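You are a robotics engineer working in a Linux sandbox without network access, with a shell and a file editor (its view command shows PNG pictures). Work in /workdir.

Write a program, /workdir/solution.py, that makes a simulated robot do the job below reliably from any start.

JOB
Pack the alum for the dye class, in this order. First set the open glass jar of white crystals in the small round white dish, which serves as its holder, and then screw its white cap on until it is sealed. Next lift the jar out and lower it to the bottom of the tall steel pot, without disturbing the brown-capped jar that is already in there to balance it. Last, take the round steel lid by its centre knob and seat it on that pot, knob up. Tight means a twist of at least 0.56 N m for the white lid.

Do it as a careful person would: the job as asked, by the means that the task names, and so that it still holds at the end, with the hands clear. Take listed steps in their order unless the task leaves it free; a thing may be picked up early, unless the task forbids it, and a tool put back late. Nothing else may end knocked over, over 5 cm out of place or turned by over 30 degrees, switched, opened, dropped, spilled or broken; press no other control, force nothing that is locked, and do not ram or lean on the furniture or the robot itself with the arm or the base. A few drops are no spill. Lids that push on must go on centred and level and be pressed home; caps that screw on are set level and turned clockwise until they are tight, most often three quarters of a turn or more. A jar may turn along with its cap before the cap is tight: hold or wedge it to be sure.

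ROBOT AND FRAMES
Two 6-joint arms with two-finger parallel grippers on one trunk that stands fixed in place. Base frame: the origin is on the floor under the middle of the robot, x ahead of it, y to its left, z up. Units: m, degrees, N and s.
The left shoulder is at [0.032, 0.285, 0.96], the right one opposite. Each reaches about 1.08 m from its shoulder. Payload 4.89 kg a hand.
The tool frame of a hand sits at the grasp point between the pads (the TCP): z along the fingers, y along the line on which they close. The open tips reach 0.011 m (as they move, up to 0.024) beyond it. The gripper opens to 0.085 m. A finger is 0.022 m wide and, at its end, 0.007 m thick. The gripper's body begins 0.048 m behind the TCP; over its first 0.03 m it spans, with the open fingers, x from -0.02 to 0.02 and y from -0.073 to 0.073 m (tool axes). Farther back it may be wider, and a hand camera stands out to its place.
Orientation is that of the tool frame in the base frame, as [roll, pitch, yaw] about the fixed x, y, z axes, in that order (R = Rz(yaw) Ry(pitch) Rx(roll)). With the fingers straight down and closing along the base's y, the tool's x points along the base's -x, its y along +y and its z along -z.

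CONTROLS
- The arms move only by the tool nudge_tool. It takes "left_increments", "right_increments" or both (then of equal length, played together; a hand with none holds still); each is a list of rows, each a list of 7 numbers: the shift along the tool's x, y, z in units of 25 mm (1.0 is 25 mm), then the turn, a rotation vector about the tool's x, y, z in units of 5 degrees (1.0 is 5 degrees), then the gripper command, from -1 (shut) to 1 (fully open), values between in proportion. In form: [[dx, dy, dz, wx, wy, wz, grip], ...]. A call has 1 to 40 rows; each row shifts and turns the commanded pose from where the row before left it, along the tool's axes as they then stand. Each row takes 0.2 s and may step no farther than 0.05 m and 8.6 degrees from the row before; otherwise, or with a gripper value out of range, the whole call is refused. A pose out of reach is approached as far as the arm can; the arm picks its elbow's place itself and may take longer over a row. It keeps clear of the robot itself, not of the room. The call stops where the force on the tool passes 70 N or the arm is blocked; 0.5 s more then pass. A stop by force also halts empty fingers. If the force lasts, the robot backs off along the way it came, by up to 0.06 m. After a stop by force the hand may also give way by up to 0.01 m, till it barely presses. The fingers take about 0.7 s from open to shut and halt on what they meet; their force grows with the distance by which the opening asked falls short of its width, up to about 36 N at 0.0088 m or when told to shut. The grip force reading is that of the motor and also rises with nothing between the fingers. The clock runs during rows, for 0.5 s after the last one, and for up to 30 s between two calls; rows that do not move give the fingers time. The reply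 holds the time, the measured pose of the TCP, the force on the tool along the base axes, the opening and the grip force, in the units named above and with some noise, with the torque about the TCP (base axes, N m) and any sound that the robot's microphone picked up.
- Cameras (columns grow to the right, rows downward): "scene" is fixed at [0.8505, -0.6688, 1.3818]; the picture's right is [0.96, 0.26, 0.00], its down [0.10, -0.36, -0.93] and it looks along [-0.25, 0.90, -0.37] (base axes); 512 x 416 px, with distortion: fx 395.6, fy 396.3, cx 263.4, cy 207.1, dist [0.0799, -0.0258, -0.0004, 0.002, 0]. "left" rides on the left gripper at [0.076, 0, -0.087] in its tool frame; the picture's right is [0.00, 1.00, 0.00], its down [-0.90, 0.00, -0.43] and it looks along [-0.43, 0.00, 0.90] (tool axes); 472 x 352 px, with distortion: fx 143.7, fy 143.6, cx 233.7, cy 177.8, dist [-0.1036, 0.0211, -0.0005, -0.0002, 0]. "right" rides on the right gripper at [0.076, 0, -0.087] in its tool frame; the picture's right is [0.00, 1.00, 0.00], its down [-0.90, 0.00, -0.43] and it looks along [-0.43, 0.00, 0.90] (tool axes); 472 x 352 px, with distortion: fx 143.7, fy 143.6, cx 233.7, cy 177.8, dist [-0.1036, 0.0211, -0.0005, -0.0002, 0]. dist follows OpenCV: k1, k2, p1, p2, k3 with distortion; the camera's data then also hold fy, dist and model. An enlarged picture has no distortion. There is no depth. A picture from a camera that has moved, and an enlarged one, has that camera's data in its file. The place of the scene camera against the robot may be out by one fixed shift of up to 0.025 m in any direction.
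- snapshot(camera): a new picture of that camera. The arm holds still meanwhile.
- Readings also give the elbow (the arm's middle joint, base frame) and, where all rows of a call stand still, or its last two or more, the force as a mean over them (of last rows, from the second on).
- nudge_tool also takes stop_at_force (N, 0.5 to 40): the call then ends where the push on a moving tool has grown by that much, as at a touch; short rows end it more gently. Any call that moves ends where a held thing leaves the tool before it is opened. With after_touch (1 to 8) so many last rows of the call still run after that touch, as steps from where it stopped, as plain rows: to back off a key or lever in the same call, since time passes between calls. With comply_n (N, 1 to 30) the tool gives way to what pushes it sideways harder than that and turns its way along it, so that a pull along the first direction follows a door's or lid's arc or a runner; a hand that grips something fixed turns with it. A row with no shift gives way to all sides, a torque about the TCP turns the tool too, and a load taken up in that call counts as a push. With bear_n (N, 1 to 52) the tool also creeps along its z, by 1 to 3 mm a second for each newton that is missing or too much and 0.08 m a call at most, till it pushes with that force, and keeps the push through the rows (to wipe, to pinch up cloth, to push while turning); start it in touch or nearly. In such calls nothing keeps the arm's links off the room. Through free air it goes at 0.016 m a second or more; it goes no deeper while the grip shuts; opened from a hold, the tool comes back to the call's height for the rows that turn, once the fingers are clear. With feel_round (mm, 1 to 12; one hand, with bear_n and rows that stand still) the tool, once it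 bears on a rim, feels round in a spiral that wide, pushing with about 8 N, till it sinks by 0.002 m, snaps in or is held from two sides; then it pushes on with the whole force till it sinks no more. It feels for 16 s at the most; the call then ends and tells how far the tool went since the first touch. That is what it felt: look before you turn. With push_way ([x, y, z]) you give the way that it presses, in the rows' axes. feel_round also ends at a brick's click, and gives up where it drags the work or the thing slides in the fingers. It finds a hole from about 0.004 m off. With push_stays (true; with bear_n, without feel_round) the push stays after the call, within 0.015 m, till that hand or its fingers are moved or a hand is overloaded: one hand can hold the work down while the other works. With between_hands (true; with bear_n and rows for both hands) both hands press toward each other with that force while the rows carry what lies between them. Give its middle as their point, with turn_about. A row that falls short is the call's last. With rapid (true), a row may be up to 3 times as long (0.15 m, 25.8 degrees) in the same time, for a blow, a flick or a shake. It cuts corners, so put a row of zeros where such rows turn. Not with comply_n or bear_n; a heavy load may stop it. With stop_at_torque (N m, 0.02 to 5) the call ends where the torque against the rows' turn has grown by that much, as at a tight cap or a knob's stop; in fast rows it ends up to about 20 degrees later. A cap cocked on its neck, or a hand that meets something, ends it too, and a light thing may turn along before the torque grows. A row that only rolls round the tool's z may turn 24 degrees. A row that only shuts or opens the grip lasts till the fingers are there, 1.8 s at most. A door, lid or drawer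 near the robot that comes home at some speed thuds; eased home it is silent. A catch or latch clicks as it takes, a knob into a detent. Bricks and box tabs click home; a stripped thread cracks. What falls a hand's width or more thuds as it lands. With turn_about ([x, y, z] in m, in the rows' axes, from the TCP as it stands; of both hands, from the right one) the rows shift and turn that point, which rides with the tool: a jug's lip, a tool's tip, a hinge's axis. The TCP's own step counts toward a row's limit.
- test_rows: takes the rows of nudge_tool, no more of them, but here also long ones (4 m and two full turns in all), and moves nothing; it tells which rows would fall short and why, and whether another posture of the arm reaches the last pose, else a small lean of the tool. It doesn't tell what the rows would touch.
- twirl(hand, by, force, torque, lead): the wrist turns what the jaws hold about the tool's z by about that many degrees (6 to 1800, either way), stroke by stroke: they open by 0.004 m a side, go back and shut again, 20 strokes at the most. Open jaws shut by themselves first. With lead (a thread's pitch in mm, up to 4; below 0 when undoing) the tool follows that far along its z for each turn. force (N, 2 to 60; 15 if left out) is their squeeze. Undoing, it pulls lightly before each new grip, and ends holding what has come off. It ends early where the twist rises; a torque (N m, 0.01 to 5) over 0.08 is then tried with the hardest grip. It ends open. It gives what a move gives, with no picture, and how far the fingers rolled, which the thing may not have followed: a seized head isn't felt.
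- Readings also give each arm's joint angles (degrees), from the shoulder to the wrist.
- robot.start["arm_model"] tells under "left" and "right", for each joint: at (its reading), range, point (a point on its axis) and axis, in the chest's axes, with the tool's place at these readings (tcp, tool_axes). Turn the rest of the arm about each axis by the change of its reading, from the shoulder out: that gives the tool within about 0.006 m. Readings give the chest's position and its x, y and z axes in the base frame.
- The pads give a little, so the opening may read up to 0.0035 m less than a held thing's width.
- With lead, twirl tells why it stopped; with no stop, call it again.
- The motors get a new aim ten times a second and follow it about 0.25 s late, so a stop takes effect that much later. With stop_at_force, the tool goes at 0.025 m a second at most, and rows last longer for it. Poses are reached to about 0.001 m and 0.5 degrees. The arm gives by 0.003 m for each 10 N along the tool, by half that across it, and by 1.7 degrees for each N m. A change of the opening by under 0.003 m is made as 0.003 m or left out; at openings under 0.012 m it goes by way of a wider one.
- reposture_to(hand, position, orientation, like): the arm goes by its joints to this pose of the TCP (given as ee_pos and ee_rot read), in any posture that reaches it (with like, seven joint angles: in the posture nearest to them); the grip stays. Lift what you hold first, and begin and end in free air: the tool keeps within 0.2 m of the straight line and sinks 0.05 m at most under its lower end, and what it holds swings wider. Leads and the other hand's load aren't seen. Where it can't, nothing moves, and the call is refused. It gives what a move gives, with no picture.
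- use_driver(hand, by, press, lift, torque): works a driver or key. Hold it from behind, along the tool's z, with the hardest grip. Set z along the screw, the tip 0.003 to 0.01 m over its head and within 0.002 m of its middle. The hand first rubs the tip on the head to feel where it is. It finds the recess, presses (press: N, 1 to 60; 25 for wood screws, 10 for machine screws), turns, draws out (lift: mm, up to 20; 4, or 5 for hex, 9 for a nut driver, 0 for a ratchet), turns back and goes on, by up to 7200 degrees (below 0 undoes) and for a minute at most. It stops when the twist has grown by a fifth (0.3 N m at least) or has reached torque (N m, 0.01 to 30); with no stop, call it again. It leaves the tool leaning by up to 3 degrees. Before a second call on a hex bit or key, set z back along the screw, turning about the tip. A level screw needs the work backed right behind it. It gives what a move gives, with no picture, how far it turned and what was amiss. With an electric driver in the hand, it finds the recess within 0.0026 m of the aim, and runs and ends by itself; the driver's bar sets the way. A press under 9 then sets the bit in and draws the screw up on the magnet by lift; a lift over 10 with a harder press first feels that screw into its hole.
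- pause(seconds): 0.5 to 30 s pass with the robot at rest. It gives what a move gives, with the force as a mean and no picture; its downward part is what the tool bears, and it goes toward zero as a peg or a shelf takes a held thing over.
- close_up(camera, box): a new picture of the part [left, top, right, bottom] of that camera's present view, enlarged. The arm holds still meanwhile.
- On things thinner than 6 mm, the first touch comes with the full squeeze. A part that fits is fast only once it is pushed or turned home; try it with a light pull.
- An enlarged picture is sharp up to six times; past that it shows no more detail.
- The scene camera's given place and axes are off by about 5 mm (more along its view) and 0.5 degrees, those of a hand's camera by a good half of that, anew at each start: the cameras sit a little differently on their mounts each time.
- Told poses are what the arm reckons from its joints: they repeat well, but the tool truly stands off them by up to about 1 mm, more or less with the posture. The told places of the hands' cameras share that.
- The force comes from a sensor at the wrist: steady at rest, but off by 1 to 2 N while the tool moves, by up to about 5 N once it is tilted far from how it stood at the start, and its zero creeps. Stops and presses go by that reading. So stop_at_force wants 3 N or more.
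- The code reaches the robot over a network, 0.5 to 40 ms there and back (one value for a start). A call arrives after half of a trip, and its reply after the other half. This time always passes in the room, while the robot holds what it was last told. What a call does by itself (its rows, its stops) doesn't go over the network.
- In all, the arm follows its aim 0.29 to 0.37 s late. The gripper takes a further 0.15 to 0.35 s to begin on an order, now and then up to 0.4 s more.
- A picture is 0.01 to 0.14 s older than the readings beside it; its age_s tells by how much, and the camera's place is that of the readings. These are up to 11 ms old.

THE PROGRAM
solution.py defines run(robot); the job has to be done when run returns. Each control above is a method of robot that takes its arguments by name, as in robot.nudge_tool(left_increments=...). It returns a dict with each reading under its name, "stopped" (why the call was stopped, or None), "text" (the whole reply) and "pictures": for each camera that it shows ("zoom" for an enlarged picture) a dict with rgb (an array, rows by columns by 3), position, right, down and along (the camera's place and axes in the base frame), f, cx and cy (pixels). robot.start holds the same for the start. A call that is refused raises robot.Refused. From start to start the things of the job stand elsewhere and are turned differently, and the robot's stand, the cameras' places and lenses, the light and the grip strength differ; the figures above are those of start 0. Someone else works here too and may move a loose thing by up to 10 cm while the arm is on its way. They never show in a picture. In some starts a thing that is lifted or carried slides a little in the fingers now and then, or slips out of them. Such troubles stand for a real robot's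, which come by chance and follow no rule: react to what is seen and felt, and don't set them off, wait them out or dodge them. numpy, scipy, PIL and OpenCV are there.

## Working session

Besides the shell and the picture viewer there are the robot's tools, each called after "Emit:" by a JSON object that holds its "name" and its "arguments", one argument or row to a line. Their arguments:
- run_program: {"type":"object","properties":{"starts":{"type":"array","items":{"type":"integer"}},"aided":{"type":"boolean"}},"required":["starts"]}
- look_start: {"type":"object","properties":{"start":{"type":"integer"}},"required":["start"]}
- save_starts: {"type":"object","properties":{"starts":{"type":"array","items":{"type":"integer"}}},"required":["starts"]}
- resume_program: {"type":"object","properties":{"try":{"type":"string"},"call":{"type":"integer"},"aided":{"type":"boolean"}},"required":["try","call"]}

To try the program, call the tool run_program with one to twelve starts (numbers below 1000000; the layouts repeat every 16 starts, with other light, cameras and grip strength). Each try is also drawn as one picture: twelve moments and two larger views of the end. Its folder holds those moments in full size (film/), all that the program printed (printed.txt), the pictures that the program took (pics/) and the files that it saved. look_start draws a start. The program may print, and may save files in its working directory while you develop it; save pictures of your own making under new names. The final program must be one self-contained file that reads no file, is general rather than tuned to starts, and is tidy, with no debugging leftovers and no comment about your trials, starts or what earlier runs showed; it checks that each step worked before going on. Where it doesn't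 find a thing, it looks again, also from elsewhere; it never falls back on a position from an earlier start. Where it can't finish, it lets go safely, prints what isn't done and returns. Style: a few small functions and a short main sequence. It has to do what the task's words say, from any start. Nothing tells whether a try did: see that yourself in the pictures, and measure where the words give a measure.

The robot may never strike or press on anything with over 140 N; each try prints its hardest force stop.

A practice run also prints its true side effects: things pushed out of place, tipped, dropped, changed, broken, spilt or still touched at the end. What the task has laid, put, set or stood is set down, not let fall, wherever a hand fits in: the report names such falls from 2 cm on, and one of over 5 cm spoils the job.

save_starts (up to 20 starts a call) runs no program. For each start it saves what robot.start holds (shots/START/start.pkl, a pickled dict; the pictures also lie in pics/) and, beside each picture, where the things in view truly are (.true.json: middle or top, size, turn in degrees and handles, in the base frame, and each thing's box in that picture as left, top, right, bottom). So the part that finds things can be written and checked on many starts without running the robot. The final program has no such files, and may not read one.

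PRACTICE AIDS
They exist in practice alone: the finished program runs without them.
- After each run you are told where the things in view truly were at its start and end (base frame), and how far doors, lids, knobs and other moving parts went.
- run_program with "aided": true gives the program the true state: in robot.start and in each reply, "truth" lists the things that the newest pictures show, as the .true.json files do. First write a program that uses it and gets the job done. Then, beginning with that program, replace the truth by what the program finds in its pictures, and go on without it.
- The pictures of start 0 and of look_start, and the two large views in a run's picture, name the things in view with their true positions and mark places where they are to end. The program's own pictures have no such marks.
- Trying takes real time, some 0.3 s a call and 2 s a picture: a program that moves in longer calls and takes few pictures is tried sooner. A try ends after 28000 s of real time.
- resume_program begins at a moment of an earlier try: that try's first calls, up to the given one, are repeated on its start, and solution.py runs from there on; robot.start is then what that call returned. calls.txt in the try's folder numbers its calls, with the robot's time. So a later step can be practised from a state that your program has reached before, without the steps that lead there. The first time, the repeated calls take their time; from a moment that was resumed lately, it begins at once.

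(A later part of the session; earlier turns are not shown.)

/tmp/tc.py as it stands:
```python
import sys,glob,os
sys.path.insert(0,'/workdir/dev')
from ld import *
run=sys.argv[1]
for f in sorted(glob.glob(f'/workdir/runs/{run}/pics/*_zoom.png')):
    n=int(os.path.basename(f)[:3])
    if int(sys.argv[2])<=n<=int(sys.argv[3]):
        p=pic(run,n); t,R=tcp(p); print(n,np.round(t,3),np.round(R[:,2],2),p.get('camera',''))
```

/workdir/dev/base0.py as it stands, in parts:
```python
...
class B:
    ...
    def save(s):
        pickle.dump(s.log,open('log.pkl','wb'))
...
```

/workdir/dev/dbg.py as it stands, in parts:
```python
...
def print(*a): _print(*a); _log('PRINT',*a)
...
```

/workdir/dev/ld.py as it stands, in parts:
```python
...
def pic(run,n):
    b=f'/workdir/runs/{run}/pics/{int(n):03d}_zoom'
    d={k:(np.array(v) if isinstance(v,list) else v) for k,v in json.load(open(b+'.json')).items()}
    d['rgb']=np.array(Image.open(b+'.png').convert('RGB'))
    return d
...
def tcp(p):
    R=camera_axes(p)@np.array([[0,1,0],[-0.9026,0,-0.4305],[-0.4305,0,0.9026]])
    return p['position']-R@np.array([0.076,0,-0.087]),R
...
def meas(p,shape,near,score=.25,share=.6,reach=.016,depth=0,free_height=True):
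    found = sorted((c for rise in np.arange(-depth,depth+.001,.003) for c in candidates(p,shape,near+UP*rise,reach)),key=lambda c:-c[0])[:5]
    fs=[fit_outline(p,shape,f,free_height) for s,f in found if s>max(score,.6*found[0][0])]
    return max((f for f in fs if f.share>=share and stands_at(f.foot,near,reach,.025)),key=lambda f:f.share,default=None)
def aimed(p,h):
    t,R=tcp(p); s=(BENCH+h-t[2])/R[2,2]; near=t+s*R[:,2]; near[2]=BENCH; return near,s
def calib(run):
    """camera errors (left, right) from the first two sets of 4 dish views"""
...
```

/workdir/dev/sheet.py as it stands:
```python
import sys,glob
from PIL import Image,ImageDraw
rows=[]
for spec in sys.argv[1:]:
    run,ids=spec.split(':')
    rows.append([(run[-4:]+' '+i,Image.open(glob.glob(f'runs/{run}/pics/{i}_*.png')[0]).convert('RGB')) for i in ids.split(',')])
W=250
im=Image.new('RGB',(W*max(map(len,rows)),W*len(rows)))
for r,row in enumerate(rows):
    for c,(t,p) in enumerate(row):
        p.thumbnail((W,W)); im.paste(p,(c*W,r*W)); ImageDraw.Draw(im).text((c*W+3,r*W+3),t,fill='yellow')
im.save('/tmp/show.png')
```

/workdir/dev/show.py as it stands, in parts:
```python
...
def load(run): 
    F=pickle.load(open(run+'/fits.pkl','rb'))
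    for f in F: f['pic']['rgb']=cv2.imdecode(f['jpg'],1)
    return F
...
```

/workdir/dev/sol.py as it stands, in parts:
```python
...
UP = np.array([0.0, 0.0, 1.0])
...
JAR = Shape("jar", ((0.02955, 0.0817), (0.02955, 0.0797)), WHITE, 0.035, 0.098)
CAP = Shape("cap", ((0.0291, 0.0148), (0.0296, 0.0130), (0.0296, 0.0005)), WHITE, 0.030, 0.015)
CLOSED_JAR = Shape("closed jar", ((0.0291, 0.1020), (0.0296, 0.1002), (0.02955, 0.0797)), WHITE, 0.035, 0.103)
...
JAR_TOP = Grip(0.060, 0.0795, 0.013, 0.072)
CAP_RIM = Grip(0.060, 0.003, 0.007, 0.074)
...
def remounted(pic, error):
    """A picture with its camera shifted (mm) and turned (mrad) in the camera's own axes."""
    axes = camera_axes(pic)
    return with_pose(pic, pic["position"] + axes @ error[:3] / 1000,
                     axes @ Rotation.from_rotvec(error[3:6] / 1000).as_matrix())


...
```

Emit:
{"name": "run_program", "arguments": {
  "starts": [1040,1041,1042,1043,1044,1045,1046,1047,1048,1049,1050,1051]
}}

```text
start 1040: the program ran to its end; ended at 459 s after 226 calls; force stops 0; side effects: none; picture: runs/027_start1040/film.png
truly, at the start (base frame, m): alum jar middle [0.619, -0.065, 0.909], turned 104.0 degrees; weighing dish top [0.687, 0.059, 0.868], turned 27.0 degrees; mordant pot middle [0.887, 0.02, 0.956], turned -91.0 degrees; stock pot lid middle [0.746, 0.407, 0.89], turned -71.0 degrees
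truly, at the end (base frame, m): alum jar middle [0.918, -0.018, 0.914], turned 97.0 degrees; weighing dish top [0.687, 0.059, 0.868], turned 27.0 degrees; mordant pot middle [0.887, 0.02, 0.956], turned -91.0 degrees; stock pot lid middle [0.886, 0.02, 1.075], turned -101.0 degrees; sponge middle [0.7, -0.61, 0.876]
truly, parts that move: woad dye bottle pump slides from 0 (shut) to 13 (open) mm: -0 at the start, -0 to -0 on the way, -0 at the end; dye bench second drawer slides from 0 (shut) to 340 (open) mm: 0 at the start, 0 to 0 on the way, 0 at the end; weld dye bottle pump slides from 0 (shut) to 13 (open) mm: -0 at the start, -0 to -0 on the way, -0 at the end; dye bench third drawer slides from 0 (shut) to 340 (open) mm: 0 at the start, 0 to 0 on the way, 0 at the end; madder dye bottle pump slides from 0 (shut) to 13 (open) mm: -0 at the start, -0 to -0 on the way, -0 at the end; right hot plate heat dial turns from 210 (shut) to 0 (open) degrees: 210 at the start, 210 to 210 on the way, 210 at the end; dye bench first drawer slides from 0 (shut) to 340 (open) mm: 0 at the start, 0 to 0 on the way, 0 at the end; kitchen scale tare button slides from 0 (shut) to 2 (open) mm: -0 at the start, -0 to -0 on the way, -0 at the end
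The cap is sealed with a twist of 0.83 N m.
Setback in seating the lid on the pot: the left hand was stopped: stopped in row 9 (left hand): the held thing left the tool; the commanded pose is now the measured one
The alum is packed.

start 1041: the program ran to its end; ended at 410 s after 213 calls; force stops 0; side effects: none; picture: runs/027_start1041/film.png
truly, at the start (base frame, m): alum jar middle [0.644, -0.175, 0.909], turned 91.0 degrees; weighing dish top [0.669, -0.004, 0.868], turned -17.0 degrees; mordant pot middle [0.887, -0.13, 0.956], turned -91.0 degrees; stock pot lid middle [0.805, 0.261, 0.89], turned -58.0 degrees
truly, at the end (base frame, m): alum jar middle [0.918, -0.167, 0.914], turned 51.0 degrees; weighing dish top [0.669, -0.004, 0.868], turned -17.0 degrees; mordant pot middle [0.887, -0.13, 0.956], turned -91.0 degrees; stock pot lid middle [0.887, -0.13, 1.074], turned -82.0 degrees; tongs middle [0.665, 0.654, 0.875], turned -90.0 degrees
truly, parts that move: right hot plate heat dial turns from 210 (shut) to 0 (open) degrees: 210 at the start, 210 to 210 on the way, 210 at the end; woad dye bottle pump slides from 0 (shut) to 13 (open) mm: -0 at the start, -0 to -0 on the way, -0 at the end; weld dye bottle pump slides from 0 (shut) to 13 (open) mm: -0 at the start, -0 to -0 on the way, -0 at the end; dye bench second drawer slides from 0 (shut) to 340 (open) mm: 0 at the start, 0 to 0 on the way, 0 at the end; kitchen scale tare button slides from 0 (shut) to 2 (open) mm: -0 at the start, -0 to -0 on the way, -0 at the end; dye bench third drawer slides from 0 (shut) to 340 (open) mm: 0 at the start, 0 to 0 on the way, 0 at the end; small spray bottle trigger turns from 0 (shut) to 20 (open) degrees: -0 at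 the start, -0 to -0 on the way, -0 at the end; madder dye bottle pump slides from 0 (shut) to 13 (open) mm: -0 at the start, -0 to -0 on the way, -0 at the end
The cap is sealed with a twist of 0.84 N m.
The alum is packed.

start 1042: the program ran to its end; ended at 542 s after 267 calls; force stops 0; side effects: none; picture: runs/027_start1042/film.png
truly, at the start (base frame, m): alum jar middle [0.596, -0.204, 0.909], turned -177.0 degrees; weighing dish top [0.618, -0.096, 0.868], turned 0.0 degrees; mordant pot middle [0.887, -0.13, 0.956], turned -91.0 degrees; stock pot lid middle [0.758, 0.259, 0.89], turned 31.0 degrees
truly, at the end (base frame, m): alum jar middle [0.917, -0.166, 0.914], turned 101.0 degrees; weighing dish top [0.618, -0.096, 0.868], turned 0.0 degrees; mordant pot middle [0.887, -0.13, 0.956], turned -91.0 degrees; stock pot lid middle [0.886, -0.13, 1.074], turned 2.0 degrees; tongs middle [0.665, 0.654, 0.875], turned -90.0 degrees
truly, parts that move: right hot plate heat dial turns from 210 (shut) to 0 (open) degrees: 210 at the start, 210 to 210 on the way, 210 at the end; woad dye bottle pump slides from 0 (shut) to 13 (open) mm: -0 at the start, -0 to -0 on the way, -0 at the end; weld dye bottle pump slides from 0 (shut) to 13 (open) mm: -0 at the start, -0 to -0 on the way, -0 at the end; dye bench second drawer slides from 0 (shut) to 340 (open) mm: 0 at the start, 0 to 0 on the way, 0 at the end; kitchen scale tare button slides from 0 (shut) to 2 (open) mm: -0 at the start, -0 to -0 on the way, -0 at the end; dye bench third drawer slides from 0 (shut) to 340 (open) mm: 0 at the start, 0 to 0 on the way, 0 at the end; small spray bottle trigger turns from 0 (shut) to 20 (open) degrees: -0 at the start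, -0 to -0 on the way, -0 at the end; madder dye bottle pump slides from 0 (shut) to 13 (open) mm: -0 at the start, -0 to -0 on the way, -0 at the end
The cap is sealed with a twist of 0.82 N m.
Setback in lowering the jar into the pot: the right hand was stopped: stopped in row 11 (right hand): the held thing left the tool; the commanded pose is now the measured one
Setback in seating the lid on the pot: the left hand was stopped: stopped in row 8 (left hand): the held thing left the tool; the commanded pose is now the measured one
Setback in seating the lid on the pot: the steel lid is no longer where it was
The alum is packed.

start 1043: the program ran to its end; ended at 414 s after 208 calls; force stops 0; side effects: none; picture: runs/027_start1043/film.png
truly, at the start (base frame, m): alum jar middle [0.703, -0.141, 0.909], turned 146.0 degrees; weighing dish top [0.618, 0.013, 0.868], turned 146.0 degrees; mordant pot middle [0.887, -0.03, 0.956], turned -91.0 degrees; stock pot lid middle [0.722, 0.36, 0.89], turned 133.0 degrees
truly, at the end (base frame, m): weighing dish top [0.618, 0.013, 0.868], turned 146.0 degrees; mordant pot middle [0.887, -0.03, 0.956], turned -91.0 degrees; stock pot lid middle [0.886, -0.03, 1.074], turned 107.0 degrees; kitchen scale middle [0.77, -0.4, 0.869], turned -90.0 degrees
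truly, parts that move: woad dye bottle pump slides from 0 (shut) to 13 (open) mm: -0 at the start, -0 to -0 on the way, -0 at the end; dye bench second drawer slides from 0 (shut) to 340 (open) mm: 0 at the start, 0 to 0 on the way, 0 at the end; dye bench third drawer slides from 0 (shut) to 340 (open) mm: 0 at the start, 0 to 0 on the way, 0 at the end; weld dye bottle pump slides from 0 (shut) to 13 (open) mm: -0 at the start, -0 to -0 on the way, -0 at the end; small spray bottle trigger turns from 0 (shut) to 20 (open) degrees: -0 at the start, -0 to -0 on the way, -0 at the end; madder dye bottle pump slides from 0 (shut) to 13 (open) mm: -0 at the start, -0 to -0 on the way, -0 at the end; right hot plate heat dial turns from 210 (shut) to 0 (open) degrees: 210 at the start, 210 to 210 on the way, 210 at the end; dye bench first drawer slides from 0 (shut) to 340 (open) mm: 0 at the start, 0 to 0 on the way, 0 at the end
The cap is sealed with a twist of 0.84 N m.
The alum is packed.

start 1044: the program ran to its end; ended at 466 s after 239 calls; force stops 0; side effects: none; picture: runs/027_start1044/film.png
truly, at the start (base frame, m): alum jar middle [0.742, -0.079, 0.909], turned -43.0 degrees; weighing dish top [0.75, 0.061, 0.868], turned -156.0 degrees; mordant pot middle [0.937, 0.02, 0.956], turned -91.0 degrees; stock pot lid middle [0.736, 0.437, 0.89], turned -3.0 degrees
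truly, at the end (base frame, m): alum jar middle [0.945, -0.019, 0.914], turned -51.0 degrees; weighing dish top [0.75, 0.06, 0.868], turned -156.0 degrees; mordant pot middle [0.937, 0.02, 0.956], turned -91.0 degrees; stock pot lid middle [0.936, 0.02, 1.074], turned -32.0 degrees
truly, parts that move: woad dye bottle pump slides from 0 (shut) to 13 (open) mm: -0 at the start, -0 to -0 on the way, -0 at the end; dye bench second drawer slides from 0 (shut) to 340 (open) mm: 0 at the start, 0 to 0 on the way, 0 at the end; weld dye bottle pump slides from 0 (shut) to 13 (open) mm: -0 at the start, -0 to -0 on the way, -0 at the end; dye bench third drawer slides from 0 (shut) to 340 (open) mm: 0 at the start, 0 to 0 on the way, 0 at the end; madder dye bottle pump slides from 0 (shut) to 13 (open) mm: -0 at the start, -0 to -0 on the way, -0 at the end; right hot plate heat dial turns from 210 (shut) to 0 (open) degrees: 210 at the start, 210 to 210 on the way, 210 at the end; dye bench first drawer slides from 0 (shut) to 340 (open) mm: 0 at the start, 0 to 0 on the way, 0 at the end; kitchen scale tare button slides from 0 (shut) to 2 (open) mm: -0 at the start, -0 to -0 on the way, -0 at the end
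The cap is sealed with a twist of 0.83 N m.
Setback in lowering the jar into the pot: the left hand was stopped: stopped in row 10 (left hand): the held thing left the tool; the commanded pose is now the measured one
The alum is packed.

start 1045: the program ran to its end; ended at 439 s after 225 calls; force stops 0; side effects: none; picture: runs/027_start1045/film.png
truly, at the start (base frame, m): alum jar middle [0.703, -0.151, 0.909], turned -58.0 degrees; weighing dish top [0.619, -0.041, 0.868], turned -90.0 degrees; mordant pot middle [0.887, -0.13, 0.956], turned -91.0 degrees; stock pot lid middle [0.802, 0.273, 0.89], turned -67.0 degrees
truly, at the end (base frame, m): weighing dish top [0.619, -0.041, 0.868], turned -90.0 degrees; mordant pot middle [0.887, -0.13, 0.956], turned -91.0 degrees; stock pot lid middle [0.886, -0.13, 1.075], turned -85.0 degrees; tongs middle [0.665, 0.654, 0.875], turned -90.0 degrees
truly, parts that move: right hot plate heat dial turns from 210 (shut) to 0 (open) degrees: 210 at the start, 210 to 210 on the way, 210 at the end; woad dye bottle pump slides from 0 (shut) to 13 (open) mm: -0 at the start, -0 to -0 on the way, -0 at the end; weld dye bottle pump slides from 0 (shut) to 13 (open) mm: -0 at the start, -0 to -0 on the way, -0 at the end; dye bench second drawer slides from 0 (shut) to 340 (open) mm: 0 at the start, 0 to 0 on the way, 0 at the end; kitchen scale tare button slides from 0 (shut) to 2 (open) mm: -0 at the start, -0 to -0 on the way, -0 at the end; dye bench third drawer slides from 0 (shut) to 340 (open) mm: 0 at the start, 0 to 0 on the way, 0 at the end; small spray bottle trigger turns from 0 (shut) to 20 (open) degrees: -0 at the start, -0 to -0 on the way, -0 at the end; madder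 dye bottle pump slides from 0 (shut) to 13 (open) mm: -0 at the start, -0 to -0 on the way, -0 at the end
The cap is sealed with a twist of 0.83 N m.
Setback in seating the lid on the pot: the steel lid is no longer where it was
The alum is packed.

start 1046: the program ran to its end; ended at 440 s after 227 calls; force stops 0; side effects: none; picture: runs/027_start1046/film.png
truly, at the start (base frame, m): alum jar middle [0.672, -0.163, 0.909], turned 99.0 degrees; weighing dish top [0.737, -0.043, 0.868], turned 65.0 degrees; mordant pot middle [0.937, -0.08, 0.956], turned -91.0 degrees; stock pot lid middle [0.869, 0.27, 0.89], turned -61.0 degrees
truly, at the end (base frame, m): weighing dish top [0.737, -0.043, 0.868], turned 65.0 degrees; mordant pot middle [0.937, -0.08, 0.956], turned -91.0 degrees; stock pot lid middle [0.936, -0.08, 1.074], turned -84.0 degrees
truly, parts that move: woad dye bottle pump slides from 0 (shut) to 13 (open) mm: -0 at the start, -0 to -0 on the way, -0 at the end; dye bench second drawer slides from 0 (shut) to 340 (open) mm: 0 at the start, 0 to 0 on the way, 0 at the end; weld dye bottle pump slides from 0 (shut) to 13 (open) mm: -0 at the start, -0 to -0 on the way, -0 at the end; kitchen scale tare button slides from 0 (shut) to 2 (open) mm: -0 at the start, -0 to -0 on the way, -0 at the end; dye bench third drawer slides from 0 (shut) to 340 (open) mm: 0 at the start, 0 to 0 on the way, 0 at the end; small spray bottle trigger turns from 0 (shut) to 20 (open) degrees: -0 at the start, -0 to -0 on the way, -0 at the end; right hot plate heat dial turns from 210 (shut) to 0 (open) degrees: 210 at the start, 210 to 210 on the way, 210 at the end; madder dye bottle pump slides from 0 (shut) to 13 (open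) mm: -0 at the start, -0 to -0 on the way, -0 at the end
The cap is sealed with a twist of 0.82 N m.
Setback in seating the lid on the pot: the steel lid is no longer where it was
The alum is packed.

start 1047: the program ran to its end; ended at 422 s after 211 calls; force stops 0; side effects: none; picture: runs/027_start1047/film.png
truly, at the start (base frame, m): alum jar middle [0.605, -0.031, 0.909], turned 93.0 degrees; weighing dish top [0.634, 0.079, 0.868], turned 99.0 degrees; mordant pot middle [0.887, -0.03, 0.956], turned -91.0 degrees; stock pot lid middle [0.857, 0.344, 0.89], turned -21.0 degrees
truly, at the end (base frame, m): alum jar middle [0.904, -0.068, 0.914], turned 58.0 degrees; weighing dish top [0.634, 0.079, 0.868], turned 99.0 degrees; mordant pot middle [0.887, -0.03, 0.956], turned -91.0 degrees; stock pot lid middle [0.886, -0.03, 1.075], turned -45.0 degrees; kitchen scale middle [0.77, -0.4, 0.869], turned -90.0 degrees
truly, parts that move: woad dye bottle pump slides from 0 (shut) to 13 (open) mm: -0 at the start, -0 to -0 on the way, -0 at the end; dye bench second drawer slides from 0 (shut) to 340 (open) mm: 0 at the start, 0 to 0 on the way, 0 at the end; dye bench third drawer slides from 0 (shut) to 340 (open) mm: 0 at the start, 0 to 0 on the way, 0 at the end; weld dye bottle pump slides from 0 (shut) to 13 (open) mm: -0 at the start, -0 to -0 on the way, -0 at the end; small spray bottle trigger turns from 0 (shut) to 20 (open) degrees: -0 at the start, -0 to -0 on the way, -0 at the end; madder dye bottle pump slides from 0 (shut) to 13 (open) mm: -0 at the start, -0 to -0 on the way, -0 at the end; right hot plate heat dial turns from 210 (shut) to 0 (open) degrees: 210 at the start, 210 to 210 on the way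, 210 at the end; dye bench first drawer slides from 0 (shut) to 340 (open) mm: 0 at the start, 0 to 0 on the way, 0 at the end
The cap is sealed with a twist of 0.82 N m.
The alum is packed.

start 1048: the program ran to its end; ended at 505 s after 263 calls; force stops 0; side effects: none; picture: runs/027_start1048/film.png
truly, at the start (base frame, m): alum jar middle [0.711, -0.188, 0.909], turned -81.0 degrees; weighing dish top [0.622, -0.031, 0.868], turned 20.0 degrees; mordant pot middle [0.887, -0.08, 0.956], turned -91.0 degrees; stock pot lid middle [0.801, 0.284, 0.89], turned 14.0 degrees
truly, at the end (base frame, m): weighing dish top [0.622, -0.031, 0.868], turned 20.0 degrees; mordant pot middle [0.887, -0.08, 0.956], turned -91.0 degrees; stock pot lid middle [0.886, -0.08, 1.075], turned -14.0 degrees; kitchen scale middle [0.77, -0.45, 0.869], turned -90.0 degrees
truly, parts that move: woad dye bottle pump slides from 0 (shut) to 13 (open) mm: -0 at the start, -0 to -0 on the way, -0 at the end; weld dye bottle pump slides from 0 (shut) to 13 (open) mm: -0 at the start, -0 to -0 on the way, -0 at the end; dye bench second drawer slides from 0 (shut) to 340 (open) mm: 0 at the start, 0 to 0 on the way, 0 at the end; kitchen scale tare button slides from 0 (shut) to 2 (open) mm: -0 at the start, -0 to -0 on the way, -0 at the end; small spray bottle trigger turns from 0 (shut) to 20 (open) degrees: -0 at the start, -0 to -0 on the way, -0 at the end; dye bench third drawer slides from 0 (shut) to 340 (open) mm: 0 at the start, 0 to 0 on the way, 0 at the end; madder dye bottle pump slides from 0 (shut) to 13 (open) mm: -0 at the start, -0 to -0 on the way, -0 at the end; right hot plate heat dial turns from 210 (shut) to 0 (open)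 degrees: 210 at the start, 210 to 210 on the way, 210 at the end
Setback in setting the jar in the dish: the right hand was stopped: stopped in row 9 (right hand): the held thing left the tool; the commanded pose is now the measured one
The cap is sealed with a twist of 0.80 N m.
Setback in seating the lid on the pot: the steel lid has tipped in the fingers
The alum is packed.

start 1049: the program ran to its end; ended at 412 s after 212 calls; force stops 0; side effects: none; picture: runs/027_start1049/film.png
truly, at the start (base frame, m): alum jar middle [0.714, -0.174, 0.909], turned -14.0 degrees; weighing dish top [0.61, -0.046, 0.868], turned 102.0 degrees; mordant pot middle [0.887, -0.13, 0.956], turned -91.0 degrees; stock pot lid middle [0.796, 0.22, 0.89], turned -127.0 degrees
truly, at the end (base frame, m): weighing dish top [0.61, -0.046, 0.868], turned 102.0 degrees; mordant pot middle [0.887, -0.13, 0.956], turned -91.0 degrees; stock pot lid middle [0.886, -0.13, 1.074], turned -147.0 degrees; tongs middle [0.665, 0.654, 0.875], turned -90.0 degrees; right hot plate heat dial middle [0.774, 0.565, 0.903], turned to 210.0 degrees (shut 210.0, open 0.0)
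truly, parts that move: right hot plate heat dial turns from 210 (shut) to 0 (open) degrees: 210 at the start, 210 to 210 on the way, 210 at the end; woad dye bottle pump slides from 0 (shut) to 13 (open) mm: -0 at the start, -0 to -0 on the way, -0 at the end; weld dye bottle pump slides from 0 (shut) to 13 (open) mm: -0 at the start, -0 to -0 on the way, -0 at the end; dye bench second drawer slides from 0 (shut) to 340 (open) mm: 0 at the start, 0 to 0 on the way, 0 at the end; kitchen scale tare button slides from 0 (shut) to 2 (open) mm: -0 at the start, -0 to -0 on the way, -0 at the end; dye bench third drawer slides from 0 (shut) to 340 (open) mm: 0 at the start, 0 to 0 on the way, 0 at the end; small spray bottle trigger turns from 0 (shut) to 20 (open) degrees: -0 at the start, -0 to -0 on the way, -0 at the end; madder dye bottle pump slides from 0 (shut) to 13 (open) mm: -0 at the start, -0 to -0 on the way, -0 at the end
The cap is sealed with a twist of 0.85 N m.
The alum is packed.

start 1050: the program ran to its end; ended at 504 s after 270 calls; force stops 0; side effects: none; picture: runs/027_start1050/film.png
truly, at the start (base frame, m): alum jar middle [0.624, -0.074, 0.909], turned -110.0 degrees; weighing dish top [0.618, 0.045, 0.868], turned -154.0 degrees; mordant pot middle [0.887, 0.02, 0.956], turned -91.0 degrees; stock pot lid middle [0.818, 0.418, 0.89], turned -176.0 degrees
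truly, at the end (base frame, m): alum jar middle [0.917, -0.017, 0.914], turned -57.0 degrees; weighing dish top [0.617, 0.044, 0.868], turned -155.0 degrees; mordant pot middle [0.887, 0.02, 0.956], turned -91.0 degrees; stock pot lid middle [0.886, 0.02, 1.074], turned 154.0 degrees; sponge middle [0.7, -0.61, 0.876]
truly, parts that move: woad dye bottle pump slides from 0 (shut) to 13 (open) mm: -0 at the start, -0 to -0 on the way, -0 at the end; dye bench second drawer slides from 0 (shut) to 340 (open) mm: 0 at the start, 0 to 0 on the way, 0 at the end; dye bench third drawer slides from 0 (shut) to 340 (open) mm: 0 at the start, 0 to 0 on the way, 0 at the end; weld dye bottle pump slides from 0 (shut) to 13 (open) mm: -0 at the start, -0 to -0 on the way, -0 at the end; small spray bottle trigger turns from 0 (shut) to 20 (open) degrees: -0 at the start, -0 to -0 on the way, -0 at the end; madder dye bottle pump slides from 0 (shut) to 13 (open) mm: -0 at the start, -0 to -0 on the way, -0 at the end; right hot plate heat dial turns from 210 (shut) to 0 (open) degrees: 210 at the start, 210 to 210 on the way, 210 at the end; dye bench first drawer slides from 0 (shut) to 340 (open) mm: 0 at the start, 0 to 0 on the way, 0 at the end
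Setback in setting the jar in the dish: the right hand was stopped: stopped in row 5 (right hand): the force on the tool changed by as much as was asked; the commanded pose now lies on the row's line, as far along as the tool got
Setback in setting the jar in the dish: the jar is no longer where it was
The cap is sealed with a twist of 0.83 N m.
Setback in seating the lid on the pot: the left hand was stopped: stopped in row 8 (left hand): the held thing left the tool; the commanded pose is now the measured one
The alum is packed.

start 1051: the program ran to its end; ended at 532 s after 265 calls; force stops 0; side effects: none; picture: runs/027_start1051/film.png
truly, at the start (base frame, m): alum jar middle [0.676, -0.074, 0.909], turned 69.0 degrees; weighing dish top [0.688, 0.132, 0.868], turned 13.0 degrees; mordant pot middle [0.937, 0.02, 0.956], turned -91.0 degrees; stock pot lid middle [0.811, 0.397, 0.89], turned 44.0 degrees
truly, at the end (base frame, m): alum jar middle [0.945, -0.016, 0.914], turned 59.0 degrees; weighing dish top [0.688, 0.132, 0.868], turned 13.0 degrees; mordant pot middle [0.937, 0.02, 0.956], turned -91.0 degrees; stock pot lid middle [0.936, 0.02, 1.075], turned 23.0 degrees
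truly, parts that move: woad dye bottle pump slides from 0 (shut) to 13 (open) mm: -0 at the start, -0 to -0 on the way, -0 at the end; dye bench second drawer slides from 0 (shut) to 340 (open) mm: 0 at the start, 0 to 0 on the way, 0 at the end; dye bench third drawer slides from 0 (shut) to 340 (open) mm: 0 at the start, 0 to 0 on the way, 0 at the end; weld dye bottle pump slides from 0 (shut) to 13 (open) mm: -0 at the start, -0 to -0 on the way, -0 at the end; madder dye bottle pump slides from 0 (shut) to 13 (open) mm: -0 at the start, -0 to -0 on the way, -0 at the end; right hot plate heat dial turns from 210 (shut) to 0 (open) degrees: 210 at the start, 210 to 210 on the way, 210 at the end; dye bench first drawer slides from 0 (shut) to 340 (open) mm: 0 at the start, 0 to 0 on the way, 0 at the end; kitchen scale tare button slides from 0 (shut) to 2 (open) mm: -0 at the start, -0 to -0 on the way, -0 at the end
The cap is sealed with a twist of 0.83 N m.
Setback in seating the lid on the pot: the left hand was stopped: stopped in row 15 (left hand): the force on the tool changed by as much as was asked; the commanded pose now lies on the row's line, as far along as the tool got
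Setback in seating the lid on the pot: the left hand was stopped: stopped in row 6 (left hand): the held thing left the tool; the commanded pose is now the measured one
Setback in seating the lid on the pot: the left hand was stopped: stopped in row 9 (left hand): the held thing left the tool; the commanded pose is now the measured one
The alum is packed.
```

```bash
cd /workdir; cat > /tmp/v1.py <<'EOF'
import sys,json
sys.path.insert(0,'/workdir/dev')
from ld import *
from PIL import ImageDraw
def meta(f):
    return {k:(np.array(v) if isinstance(v,list) else v) for k,v in json.load(open(f)).items()}
tiles=[]
for run in sys.argv[1:]:
    fs=sorted(glob.glob(f'/workdir/runs/{run}/pics/*_zoom.json'))
    T=[(int(os.path.basename(f)[:3]),*tcp(meta(f))) for f in fs]
    i=max(k for k,t in enumerate(T) if t[1][0]>.86 and t[1][2]<1.0 and abs(t[1][1])<.2 and t[1][1]<.05)
    row=[]
    for t in T[i+1:]:
        p=pic(run,t[0]); near,s=aimed(p,.19)
        if len(row)==0 or (len(row)==1 and abs(s-.22)<.01 and near[1]<.05 and near[0]>.86): row.append((t[0],p))
    row.append((T[-1][0],pic(run,T[-1][0])))
    p=row[0][1]; near,s=aimed(p,.107); cal=calib(run)
    print(run,[ (np.round(f.foot,4),round(f.share,2)) for c in cal if (f:=meas(remounted(p,c[0]),CLOSED_JAR,near+UP*.005,depth=.003))])
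    tiles.append([(run[-4:]+' %d'%n,p['rgb']) for n,p in row])
W=300;H=225
im=Image.new('RGB',(W*len(tiles),H*3))
for c,row in enumerate(tiles):
    for r,(t,a) in enumerate(row):
        q=Image.fromarray(a); q.thumbnail((W,H)); im.paste(q,(c*W,r*H)); ImageDraw.Draw(im).text((c*W+3,r*H+3),t,fill='yellow')
im.save('/tmp/show.png')
EOF
python3 /tmp/v1.py 027_start1043 027_start1045 027_start1046 027_start1048 027_start1049
```

```text
027_start1043 [(array([ 0.9084, -0.0677,  0.8591]), np.float64(0.87)), (array([ 0.9124, -0.0667,  0.8542]), np.float64(0.88))]
027_start1045 [(array([ 0.9259, -0.1678,  0.8552]), np.float64(0.92)), (array([ 0.921 , -0.1667,  0.8605]), np.float64(0.92))]
027_start1046 [(array([ 0.9695, -0.1253,  0.866 ]), np.float64(0.88)), (array([ 0.972 , -0.1242,  0.8602]), np.float64(0.88))]
027_start1048 [(array([ 0.9139, -0.1177,  0.866 ]), np.float64(0.82)), (array([ 0.9145, -0.1148,  0.8605]), np.float64(0.82))]
027_start1049 [(array([ 0.9171, -0.1716,  0.8629]), np.float64(0.91)), (array([ 0.919 , -0.1672,  0.86  ]), np.float64(0.91))]
```

View /tmp/show.png

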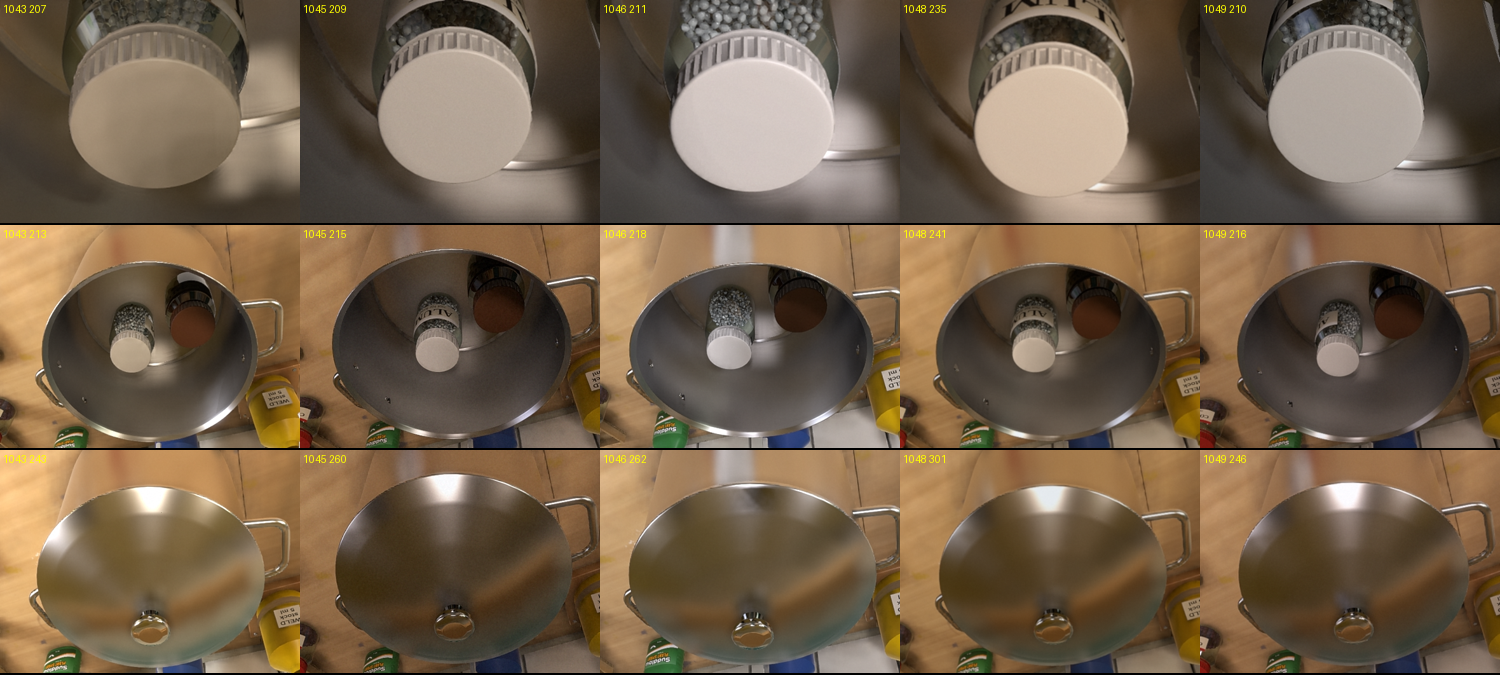

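```bash
cd /workdir && python3 /tmp/tc.py 027_start1050 36 110; echo; python3 /tmp/tc.py 027_start1051 215 330
```

```text
38 [0.617 0.045 1.046] [ 0. -0. -1.] 
41 [ 0.68  -0.05   1.241] [-0.  0. -1.] 
42 [ 0.68  -0.05   1.241] [-0.  0. -1.] 
44 [0.616 0.045 1.075] [-0. -0. -1.] 
46 [ 0.679 -0.051  1.175] [-0.  0. -1.] 
47 [ 0.679 -0.051  1.175] [-0.  0. -1.] 
52 [ 0.623 -0.074  0.992] [-0. -0. -1.] 
55 [ 0.623 -0.074  0.922] [-0.    0.01 -1.  ] 
57 [ 0.623 -0.074  0.922] [-0.    0.01 -1.  ] 
59 [ 0.623 -0.073  0.984] [-0. -0. -1.] 
62 [0.619 0.045 0.984] [ 0.  0. -1.] 
63 [0.619 0.045 0.984] [ 0.  0. -1.] 
65 [0.618 0.045 0.985] [ 0.  0. -1.] 
78 [ 0.621 -0.074  1.139] [-0.  0. -1.] 
79 [ 0.621 -0.073  1.139] [-0.  0. -1.] 
80 [ 0.621 -0.074  1.139] [-0.  0. -1.] 
82 [ 0.621 -0.074  1.138] [-0. -0. -1.] 
83 [ 0.621 -0.074  1.138] [-0. -0. -1.] 
84 [ 0.621 -0.074  1.138] [-0. -0. -1.] 
87 [0.617 0.045 1.075] [ 0.  0. -1.] 
90 [ 0.629 -0.092  1.016] [-0.  0. -1.] 
93 [ 0.629 -0.093  1.136] [-0.  0. -1.] 
94 [ 0.629 -0.093  1.136] [-0.  0. -1.] 
95 [ 0.629 -0.093  1.136] [-0.  0. -1.] 
98 [0.615 0.045 1.076] [ 0. -0. -1.] 
102 [ 0.622 -0.088  0.992] [ 0. -0. -1.] 
105 [ 0.622 -0.088  0.922] [ 0. -0. -1.] 
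107 [ 0.622 -0.088  0.922] [ 0. -0. -1.] 
109 [ 0.622 -0.088  0.984] [ 0. -0. -1.] 

215 [0.833 0.053 1.239] [ 0.48 -0.14 -0.87] 
221 [0.766 0.407 0.981] [ 0.56 -0.11 -0.82] 
228 [0.81  0.398 1.138] [ 0.  0. -1.] 
229 [0.81  0.398 1.138] [ 0.  0. -1.] 
230 [0.81  0.398 1.138] [ 0.  0. -1.] 
232 [0.832 0.05  1.239] [ 0.48 -0.14 -0.87] 
238 [0.747 0.356 0.98 ] [ 0.55 -0.16 -0.82] 
240 [0.785 0.344 0.922] [ 0.55 -0.15 -0.82] 
242 [0.785 0.345 0.923] [ 0.55 -0.15 -0.82] 
250 [0.791 0.341 1.137] [-0.01  0.01 -1.  ] 
252 [0.83  0.05  1.241] [ 0.48 -0.14 -0.87] 
257 [0.747 0.356 0.98 ] [ 0.55 -0.15 -0.82] 
259 [0.786 0.345 0.922] [ 0.55 -0.15 -0.82] 
261 [0.786 0.345 0.922] [ 0.55 -0.15 -0.82] 
264 [0.785 0.345 0.992] [ 0.56 -0.15 -0.82] 
266 [0.786 0.345 0.991] [ 0.55 -0.15 -0.82] 
271 [0.792 0.343 1.137] [-0.01 -0.   -1.  ] 
273 [0.831 0.049 1.239] [ 0.48 -0.14 -0.87] 
279 [0.749 0.362 0.98 ] [ 0.56 -0.15 -0.82] 
281 [0.787 0.351 0.922] [ 0.55 -0.15 -0.82] 
283 [0.787 0.351 0.922] [ 0.55 -0.15 -0.82] 
285 [0.787 0.351 0.991] [ 0.55 -0.14 -0.82] 
287 [0.787 0.351 0.991] [ 0.56 -0.15 -0.82] 
289 [0.787 0.351 1.147] [ 0.55 -0.15 -0.82] 
292 [0.922 0.024 1.149] [ 0.47 -0.34 -0.82] 
294 [0.925 0.023 1.12 ] [ 0.46 -0.34 -0.82] 
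298 [0.93  0.023 1.119] [ 0.46 -0.34 -0.82] 
304 [0.807 0.058 1.287] [ 0.48 -0.14 -0.87] 
```

```bash
cd /workdir && python3 - <<'EOF'
import glob
from PIL import Image,ImageDraw
rows=[('027_start1050','057,059,062,063,065'),('027_start1050','078,080,084,090,095'),('027_start1050','107,109,112,113,115'),('027_start1051','221,228,230,238,240')]
W=310;H=232
im=Image.new('RGB',(W*5,H*len(rows)))
for r,(run,ids) in enumerate(rows):
    for c,i in enumerate(ids.split(',')):
        g=glob.glob(f'runs/{run}/pics/{i}_*.png')
        if not g: continue
        p=Image.open(g[0]).convert('RGB'); p.thumbnail((W,H)); im.paste(p,(c*W,r*H)); ImageDraw.Draw(im).text((c*W+3,r*H+3),run[-4:]+' '+i,fill='yellow')
im.save('/tmp/show.png')
EOF
sed -n 48,66p runs/027_start1050/calls.txt | tr '\n' ';'
```

```text
48 97.5 s close_up;49 97.6 s close_up;50 98.7 s nudge_tool;51 98.7 s close_up;52 100.5 s nudge_tool;53 102.1 s nudge_tool;54 103.1 s nudge_tool;55 107.0 s nudge_tool;56 112.3 s nudge_tool;57 113.5 s nudge_tool;58 116.1 s nudge_tool;59 117.1 s nudge_tool;60 119.3 s nudge_tool;61 119.3 s close_up;62 119.4 s close_up;63 119.4 s close_up;64 125.5 s nudge_tool;65 125.5 s close_up;66 125.5 s close_up;
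```

View /tmp/show.png

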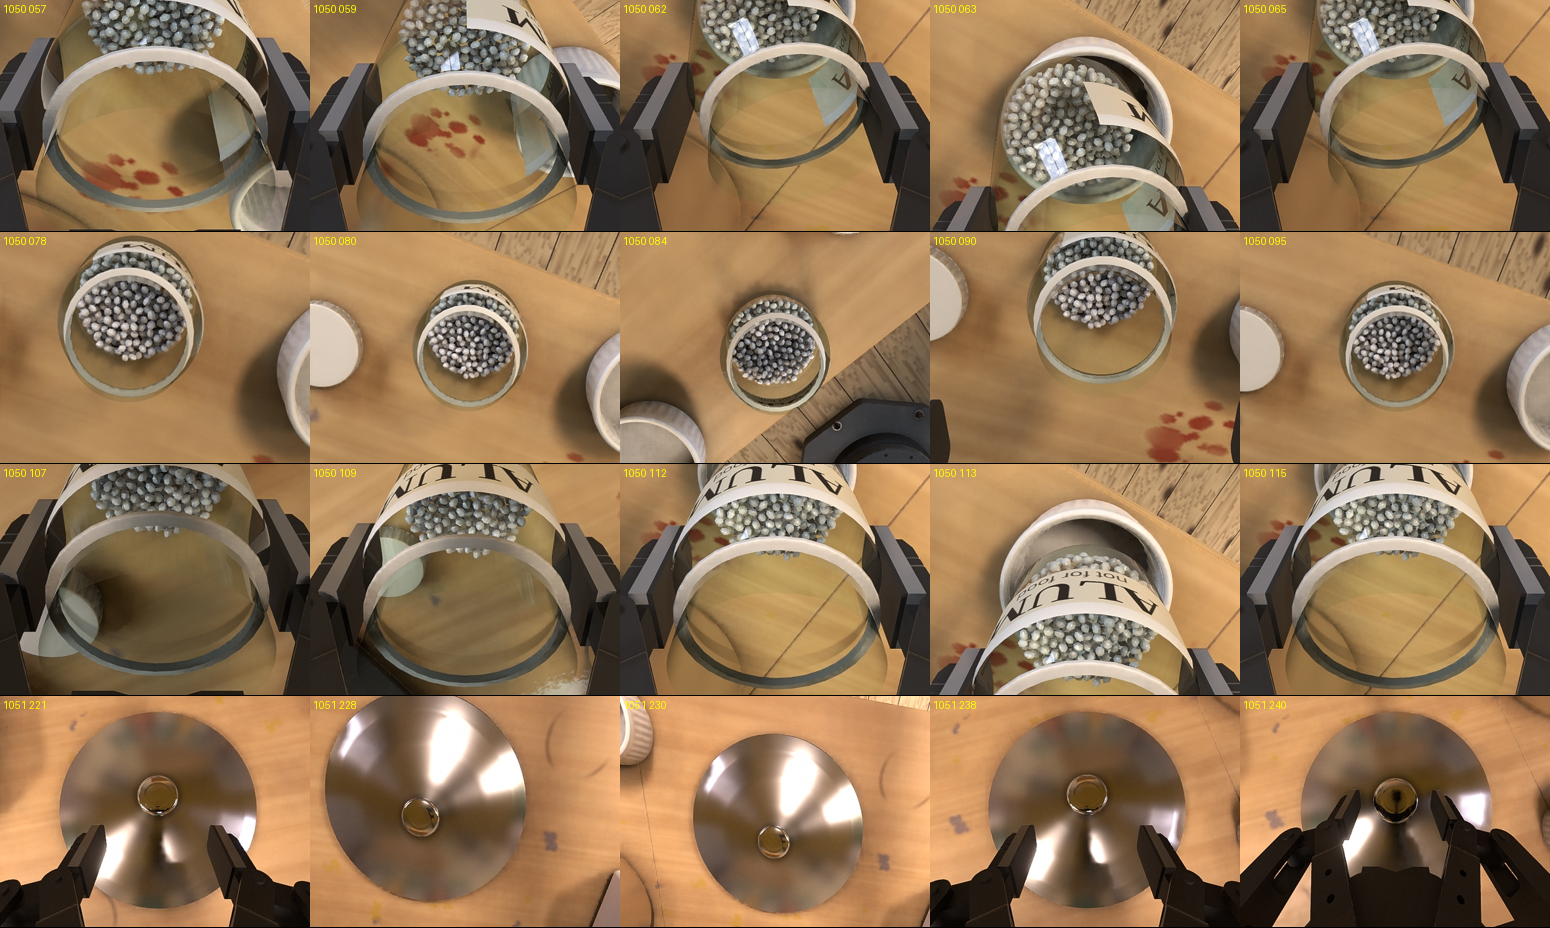

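```bash
cd /workdir && cat > /tmp/c5.py <<'EOF'
import sys,json
sys.path.insert(0,'/workdir/dev')
from ld import *
from multiprocessing import Pool
J=JAR._replace(mix=None)
def meta(f):
    return {k:(np.array(v) if isinstance(v,list) else v) for k,v in json.load(open(f)).items()}
run='027_start1050'
cal=calib(run)
for n in (57,59,62,65):
    p=remounted(pic(run,n),cal[1][0]); t,R=tcp(pic(run,n)); foot=t-UP*.062
    f=meas(p,J,foot-UP*.012,.2,.3,.016,.015)
    g=meas(p,J,foot-UP*.006,.2,.5,.003,.009)
    print(n,f and (np.round((f.foot-foot)*1000,1),f.share), g and (np.round((g.foot-foot)*1000,1),g.share))
def job(path):
    run=os.path.basename(path)
    fs=sorted(glob.glob(path+'/pics/*_zoom.json'))
    T=[(int(os.path.basename(f)[:3]),*tcp(meta(f))) for f in fs]
    cal=calib(run)
    if len(cal)<2: return run+' nocal'
    out=[]
    for i,(a,b) in enumerate(zip(T,T[1:])):
        if np.linalg.norm(a[1]-b[1])<.0012 and b[2][2,2]<-.99 and .975<b[1][2]<.995 and a[1][2]>.975 and a[0]<140 and b[0]==a[0]+1:
            for k in (i-1,i):
                n,t,R=T[k]; foot=t-UP*.062
                p=remounted(pic(run,n),cal[1][0])
                g=meas(p,J,foot-UP*.006,.2,.2,.003,.009)
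                out.append(f'{n} '+(f'{(g.foot-foot)[2]*1000:.0f} {g.share:.2f}' if g else 'None'))
    return run[-4:]+' '+' | '.join(out)
with Pool(4) as P:
    for r in P.map(job,sorted(glob.glob('/workdir/runs/02[23567]_*'))): print(r)
EOF
python3 /tmp/c5.py
```

```text
57 (array([-0.8, -0.3, -0.3]), np.float64(0.9083333333333333)) (array([-0.8, -0.3, -0.3]), np.float64(0.9083333333333333))
59 (array([-0.7, -0.1, -0.5]), np.float64(0.9166666666666666)) (array([-0.7, -0.1, -0.5]), np.float64(0.9166666666666666))
62 (array([ -3.5,   7.5, -10.2]), np.float64(0.5416666666666666)) None
65 (array([ -3.5,   7.5, -10.1]), np.float64(0.55)) None
1008 61 -1 0.96 | 64 -0 0.95
1009 64 -0 0.89 | 67 -0 0.95
1010 65 0 0.93 | 68 0 0.96
1011 61 0 0.91 | 64 -0 0.86
1012 65 0 0.93 | 68 0 0.93
1013 63 -0 0.94 | 66 -0 0.97
1014 63 0 0.95 | 66 0 0.97
1015 61 -1 0.89 | 64 -0 0.93
1016 64 -1 0.97 | 67 -0 0.94
1017 64 -1 0.88 | 67 -0 0.84
1018 62 -0 0.85 | 65 -0 0.90
1019 61 -0 0.95 | 64 -0 0.93
1020 64 -0 0.89 | 67 -0 0.96
1021 61 -0 0.84 | 64 0 0.90
1022 61 -0 0.93 | 64 -0 0.91
1023 63 -1 0.93 | 66 -0 0.97
1024 66 0 0.80 | 69 -0 0.88 | 100 -0 0.77 | 102 0 0.92 | 132 -1 0.82 | 134 -1 0.90
1025 63 -1 0.94 | 66 -0 0.91
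1026 65 -0 0.96 | 68 -0 0.93
1027 61 0 0.95 | 64 -3 0.93
1028 
1029 61 -1 0.95 | 64 -1 0.95
1030 65 -0 0.93 | 68 -0 0.96
1031 59 -3 0.98 | 62 -3 0.92
1032 80 -1 0.93 | 83 -1 0.97
1033 63 1 0.91 | 66 1 0.86
1034 
1035 59 -0 0.85 | 62 -1 0.82
1036 62 1 0.84 | 65 1 0.90
1037 59 -2 0.90 | 62 -2 0.85
1038 59 -4 0.56 | 62 -1 0.82
1039 62 None | 65 None | 89 -1 0.93 | 91 -1 0.96
1028 65 -1 0.83 | 68 -1 0.80
1034 59 -0 0.97 | 62 -0 0.95 | 91 -1 0.94 | 94 -1 0.93
1040 59 0 0.89 | 62 -1 0.92
1041 62 -0 0.91 | 65 -0 0.84
1042 63 -0 0.89 | 66 -0 0.96
1043 59 -2 0.94 | 62 -2 0.85
1044 65 -1 0.93 | 68 -2 0.91
1045 62 -1 0.96 | 65 -1 0.87
1046 61 0 0.68 | 64 0 0.72
1047 59 -1 0.82 | 62 -0 0.88
1048 80 -1 0.93 | 83 -2 0.95
1049 63 -1 0.94 | 66 -1 0.93
1050 59 -0 0.92 | 62 None | 109 -0 0.91 | 112 -1 0.95
1051 59 -1 0.94 | 62 -1 0.89
```

```bash
cd /workdir && cat > /tmp/c6.py <<'EOF'
import sys,json
sys.path.insert(0,'/workdir/dev')
from ld import *
from multiprocessing import Pool
def meta(f):
    return {k:(np.array(v) if isinstance(v,list) else v) for k,v in json.load(open(f)).items()}
def footof(t,R,grip):
    tilt=np.arccos(-R[2,2]); tips=np.sqrt(0.057**2-(grip.width/2-0.005)**2)-0.0325
    return t+(tips-grip.past)*R[:,2]-UP*(grip.low+grip.past*np.cos(tilt)+0.011*np.sin(tilt))
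def job(path):
    run=os.path.basename(path)
    fs=sorted(glob.glob(path+'/pics/*_zoom.json'))
    M=[meta(f) for f in fs]
    T=[(int(os.path.basename(f)[:3]),*tcp(m)) for f,m in zip(fs,M)]
    cal=calib(run)
    if len(cal)<2: return run+' nocal'
    out=[]
    for k,(n,t,R) in enumerate(T):
        if t[0]>.84 and .965<t[2]<1.10 and t[1]<.03 and -.92<R[2,2]<-.6 and n>150 and T[k-1][1][2]>t[2]+.05 and (t[2]<1.0 or 1.08<t[2]):
            foot=footof(t,R,JAR_TOP)
            gs=[g for c in cal if (g:=meas(remounted(pic(run,n),c[0]),CLOSED_JAR._replace(mix=None),foot-UP*.006,.2,.2,.003,.009))]
            g=max(gs,key=lambda g:g.share,default=None)
            out.append(f'CJ{n} '+(f'{(g.foot-foot)[2]*1000:.0f} {g.share:.2f}' if g else 'None'))
        if t[0]<.8 and .985<t[2]<1.05 and R[2,2]<-.93 and 85<n<190 and T[k-1][1][2]>.97 and abs(t[2]-T[k-1][1][2])>.03 and (1.035<t[2]<1.044 or T[k-1][1][2]>1.035 and T[k-1][1][2]<1.044):
            foot=footof(t,R,CAP_RIM)
            gs=[g for c in cal if (g:=meas(remounted(pic(run,n),c[0]),CAP._replace(mix=None),foot-UP*.006,.2,.2,.003,.009))]
            g=max(gs,key=lambda g:g.share,default=None)
            out.append(f'cap{n} '+(f'{(g.foot-foot)[2]*1000:.0f} {g.share:.2f}' if g else 'None'))
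    return run[-4:]+' '+' | '.join(out)
with Pool(4) as P:
    for r in P.map(job,sorted(glob.glob('/workdir/runs/02[23567]_*'))): print(r)
EOF
python3 /tmp/c6.py; python3 dev/sheet.py 025_start1039:060,062,065,066,089
```

```text
1008 CJ203 0 0.97 | CJ206 0 0.97
1009 CJ205 3 0.86 | CJ207 4 0.78
1010 cap87 None | CJ228 1 0.83 | CJ233 4 0.66
1011 CJ205 0 0.88 | CJ210 0 0.91
1012 CJ204 1 0.84 | CJ208 0 0.90
1013 CJ205 8 0.97 | CJ209 -0 0.84
1014 CJ200 0 0.87 | CJ205 -0 0.84
1015 CJ202 -1 0.89 | CJ205 -1 0.96
1016 CJ204 0 0.77 | CJ208 0 0.81
1017 CJ276 -7 0.70 | CJ278 -7 0.68
1018 CJ205 -1 0.88 | CJ210 -1 0.97
1019 CJ202 0 0.93 | CJ205 0 0.94
1020 
1021 CJ208 -1 0.87 | CJ211 1 0.93
1022 CJ206 -1 0.91 | CJ211 -2 0.99
1023 CJ228 5 0.92 | CJ232 -0 0.89
1024 CJ307 0 0.93 | CJ312 -0 0.97
1025 CJ200 -5 0.75 | CJ205 -3 0.57
1026 CJ202 3 0.82 | CJ205 -1 0.78
1027 CJ325 -5 0.48 | CJ328 -7 0.42
1028 
1029 CJ199 -5 0.80 | CJ203 -5 0.72
1030 CJ204 7 0.86 | CJ207 0 0.86
1031 CJ198 -1 0.79 | CJ202 -1 0.85
1032 CJ215 -4 0.78 | CJ219 -4 0.88
1033 CJ203 2 0.80 | CJ205 3 0.73
1034 
1035 CJ202 1 0.88 | CJ205 1 0.93
1036 CJ198 -0 0.78 | CJ200 3 0.53
1037 CJ199 0 0.86 | CJ201 0 0.87
1038 CJ199 2 0.92 | CJ204 2 0.96
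1039 CJ223 9 0.83 | CJ225 9 0.85
1028 CJ204 2 0.83 | CJ209 2 0.88
1034 CJ282 0 0.80 | CJ284 8 0.92
1040 CJ198 -0 0.92 | CJ201 -0 0.85
1041 CJ197 -0 0.86 | CJ201 -0 0.77
1042 CJ223 1 0.88 | CJ226 2 0.67
1043 CJ197 0 0.89 | CJ199 0 0.87
1044 CJ227 8 0.87 | CJ230 -1 0.88
1045 CJ198 -6 0.88 | CJ201 0 0.79
1046 CJ199 1 0.90 | CJ203 1 0.93
1047 CJ197 -0 0.89 | CJ201 -0 0.88
1048 CJ222 1 0.78 | CJ227 0 0.97
1049 CJ199 1 0.83 | CJ202 1 0.78
1050 CJ243 3 0.88 | CJ248 -0 0.80
1051 CJ197 1 0.87 | CJ202 0 0.86
```

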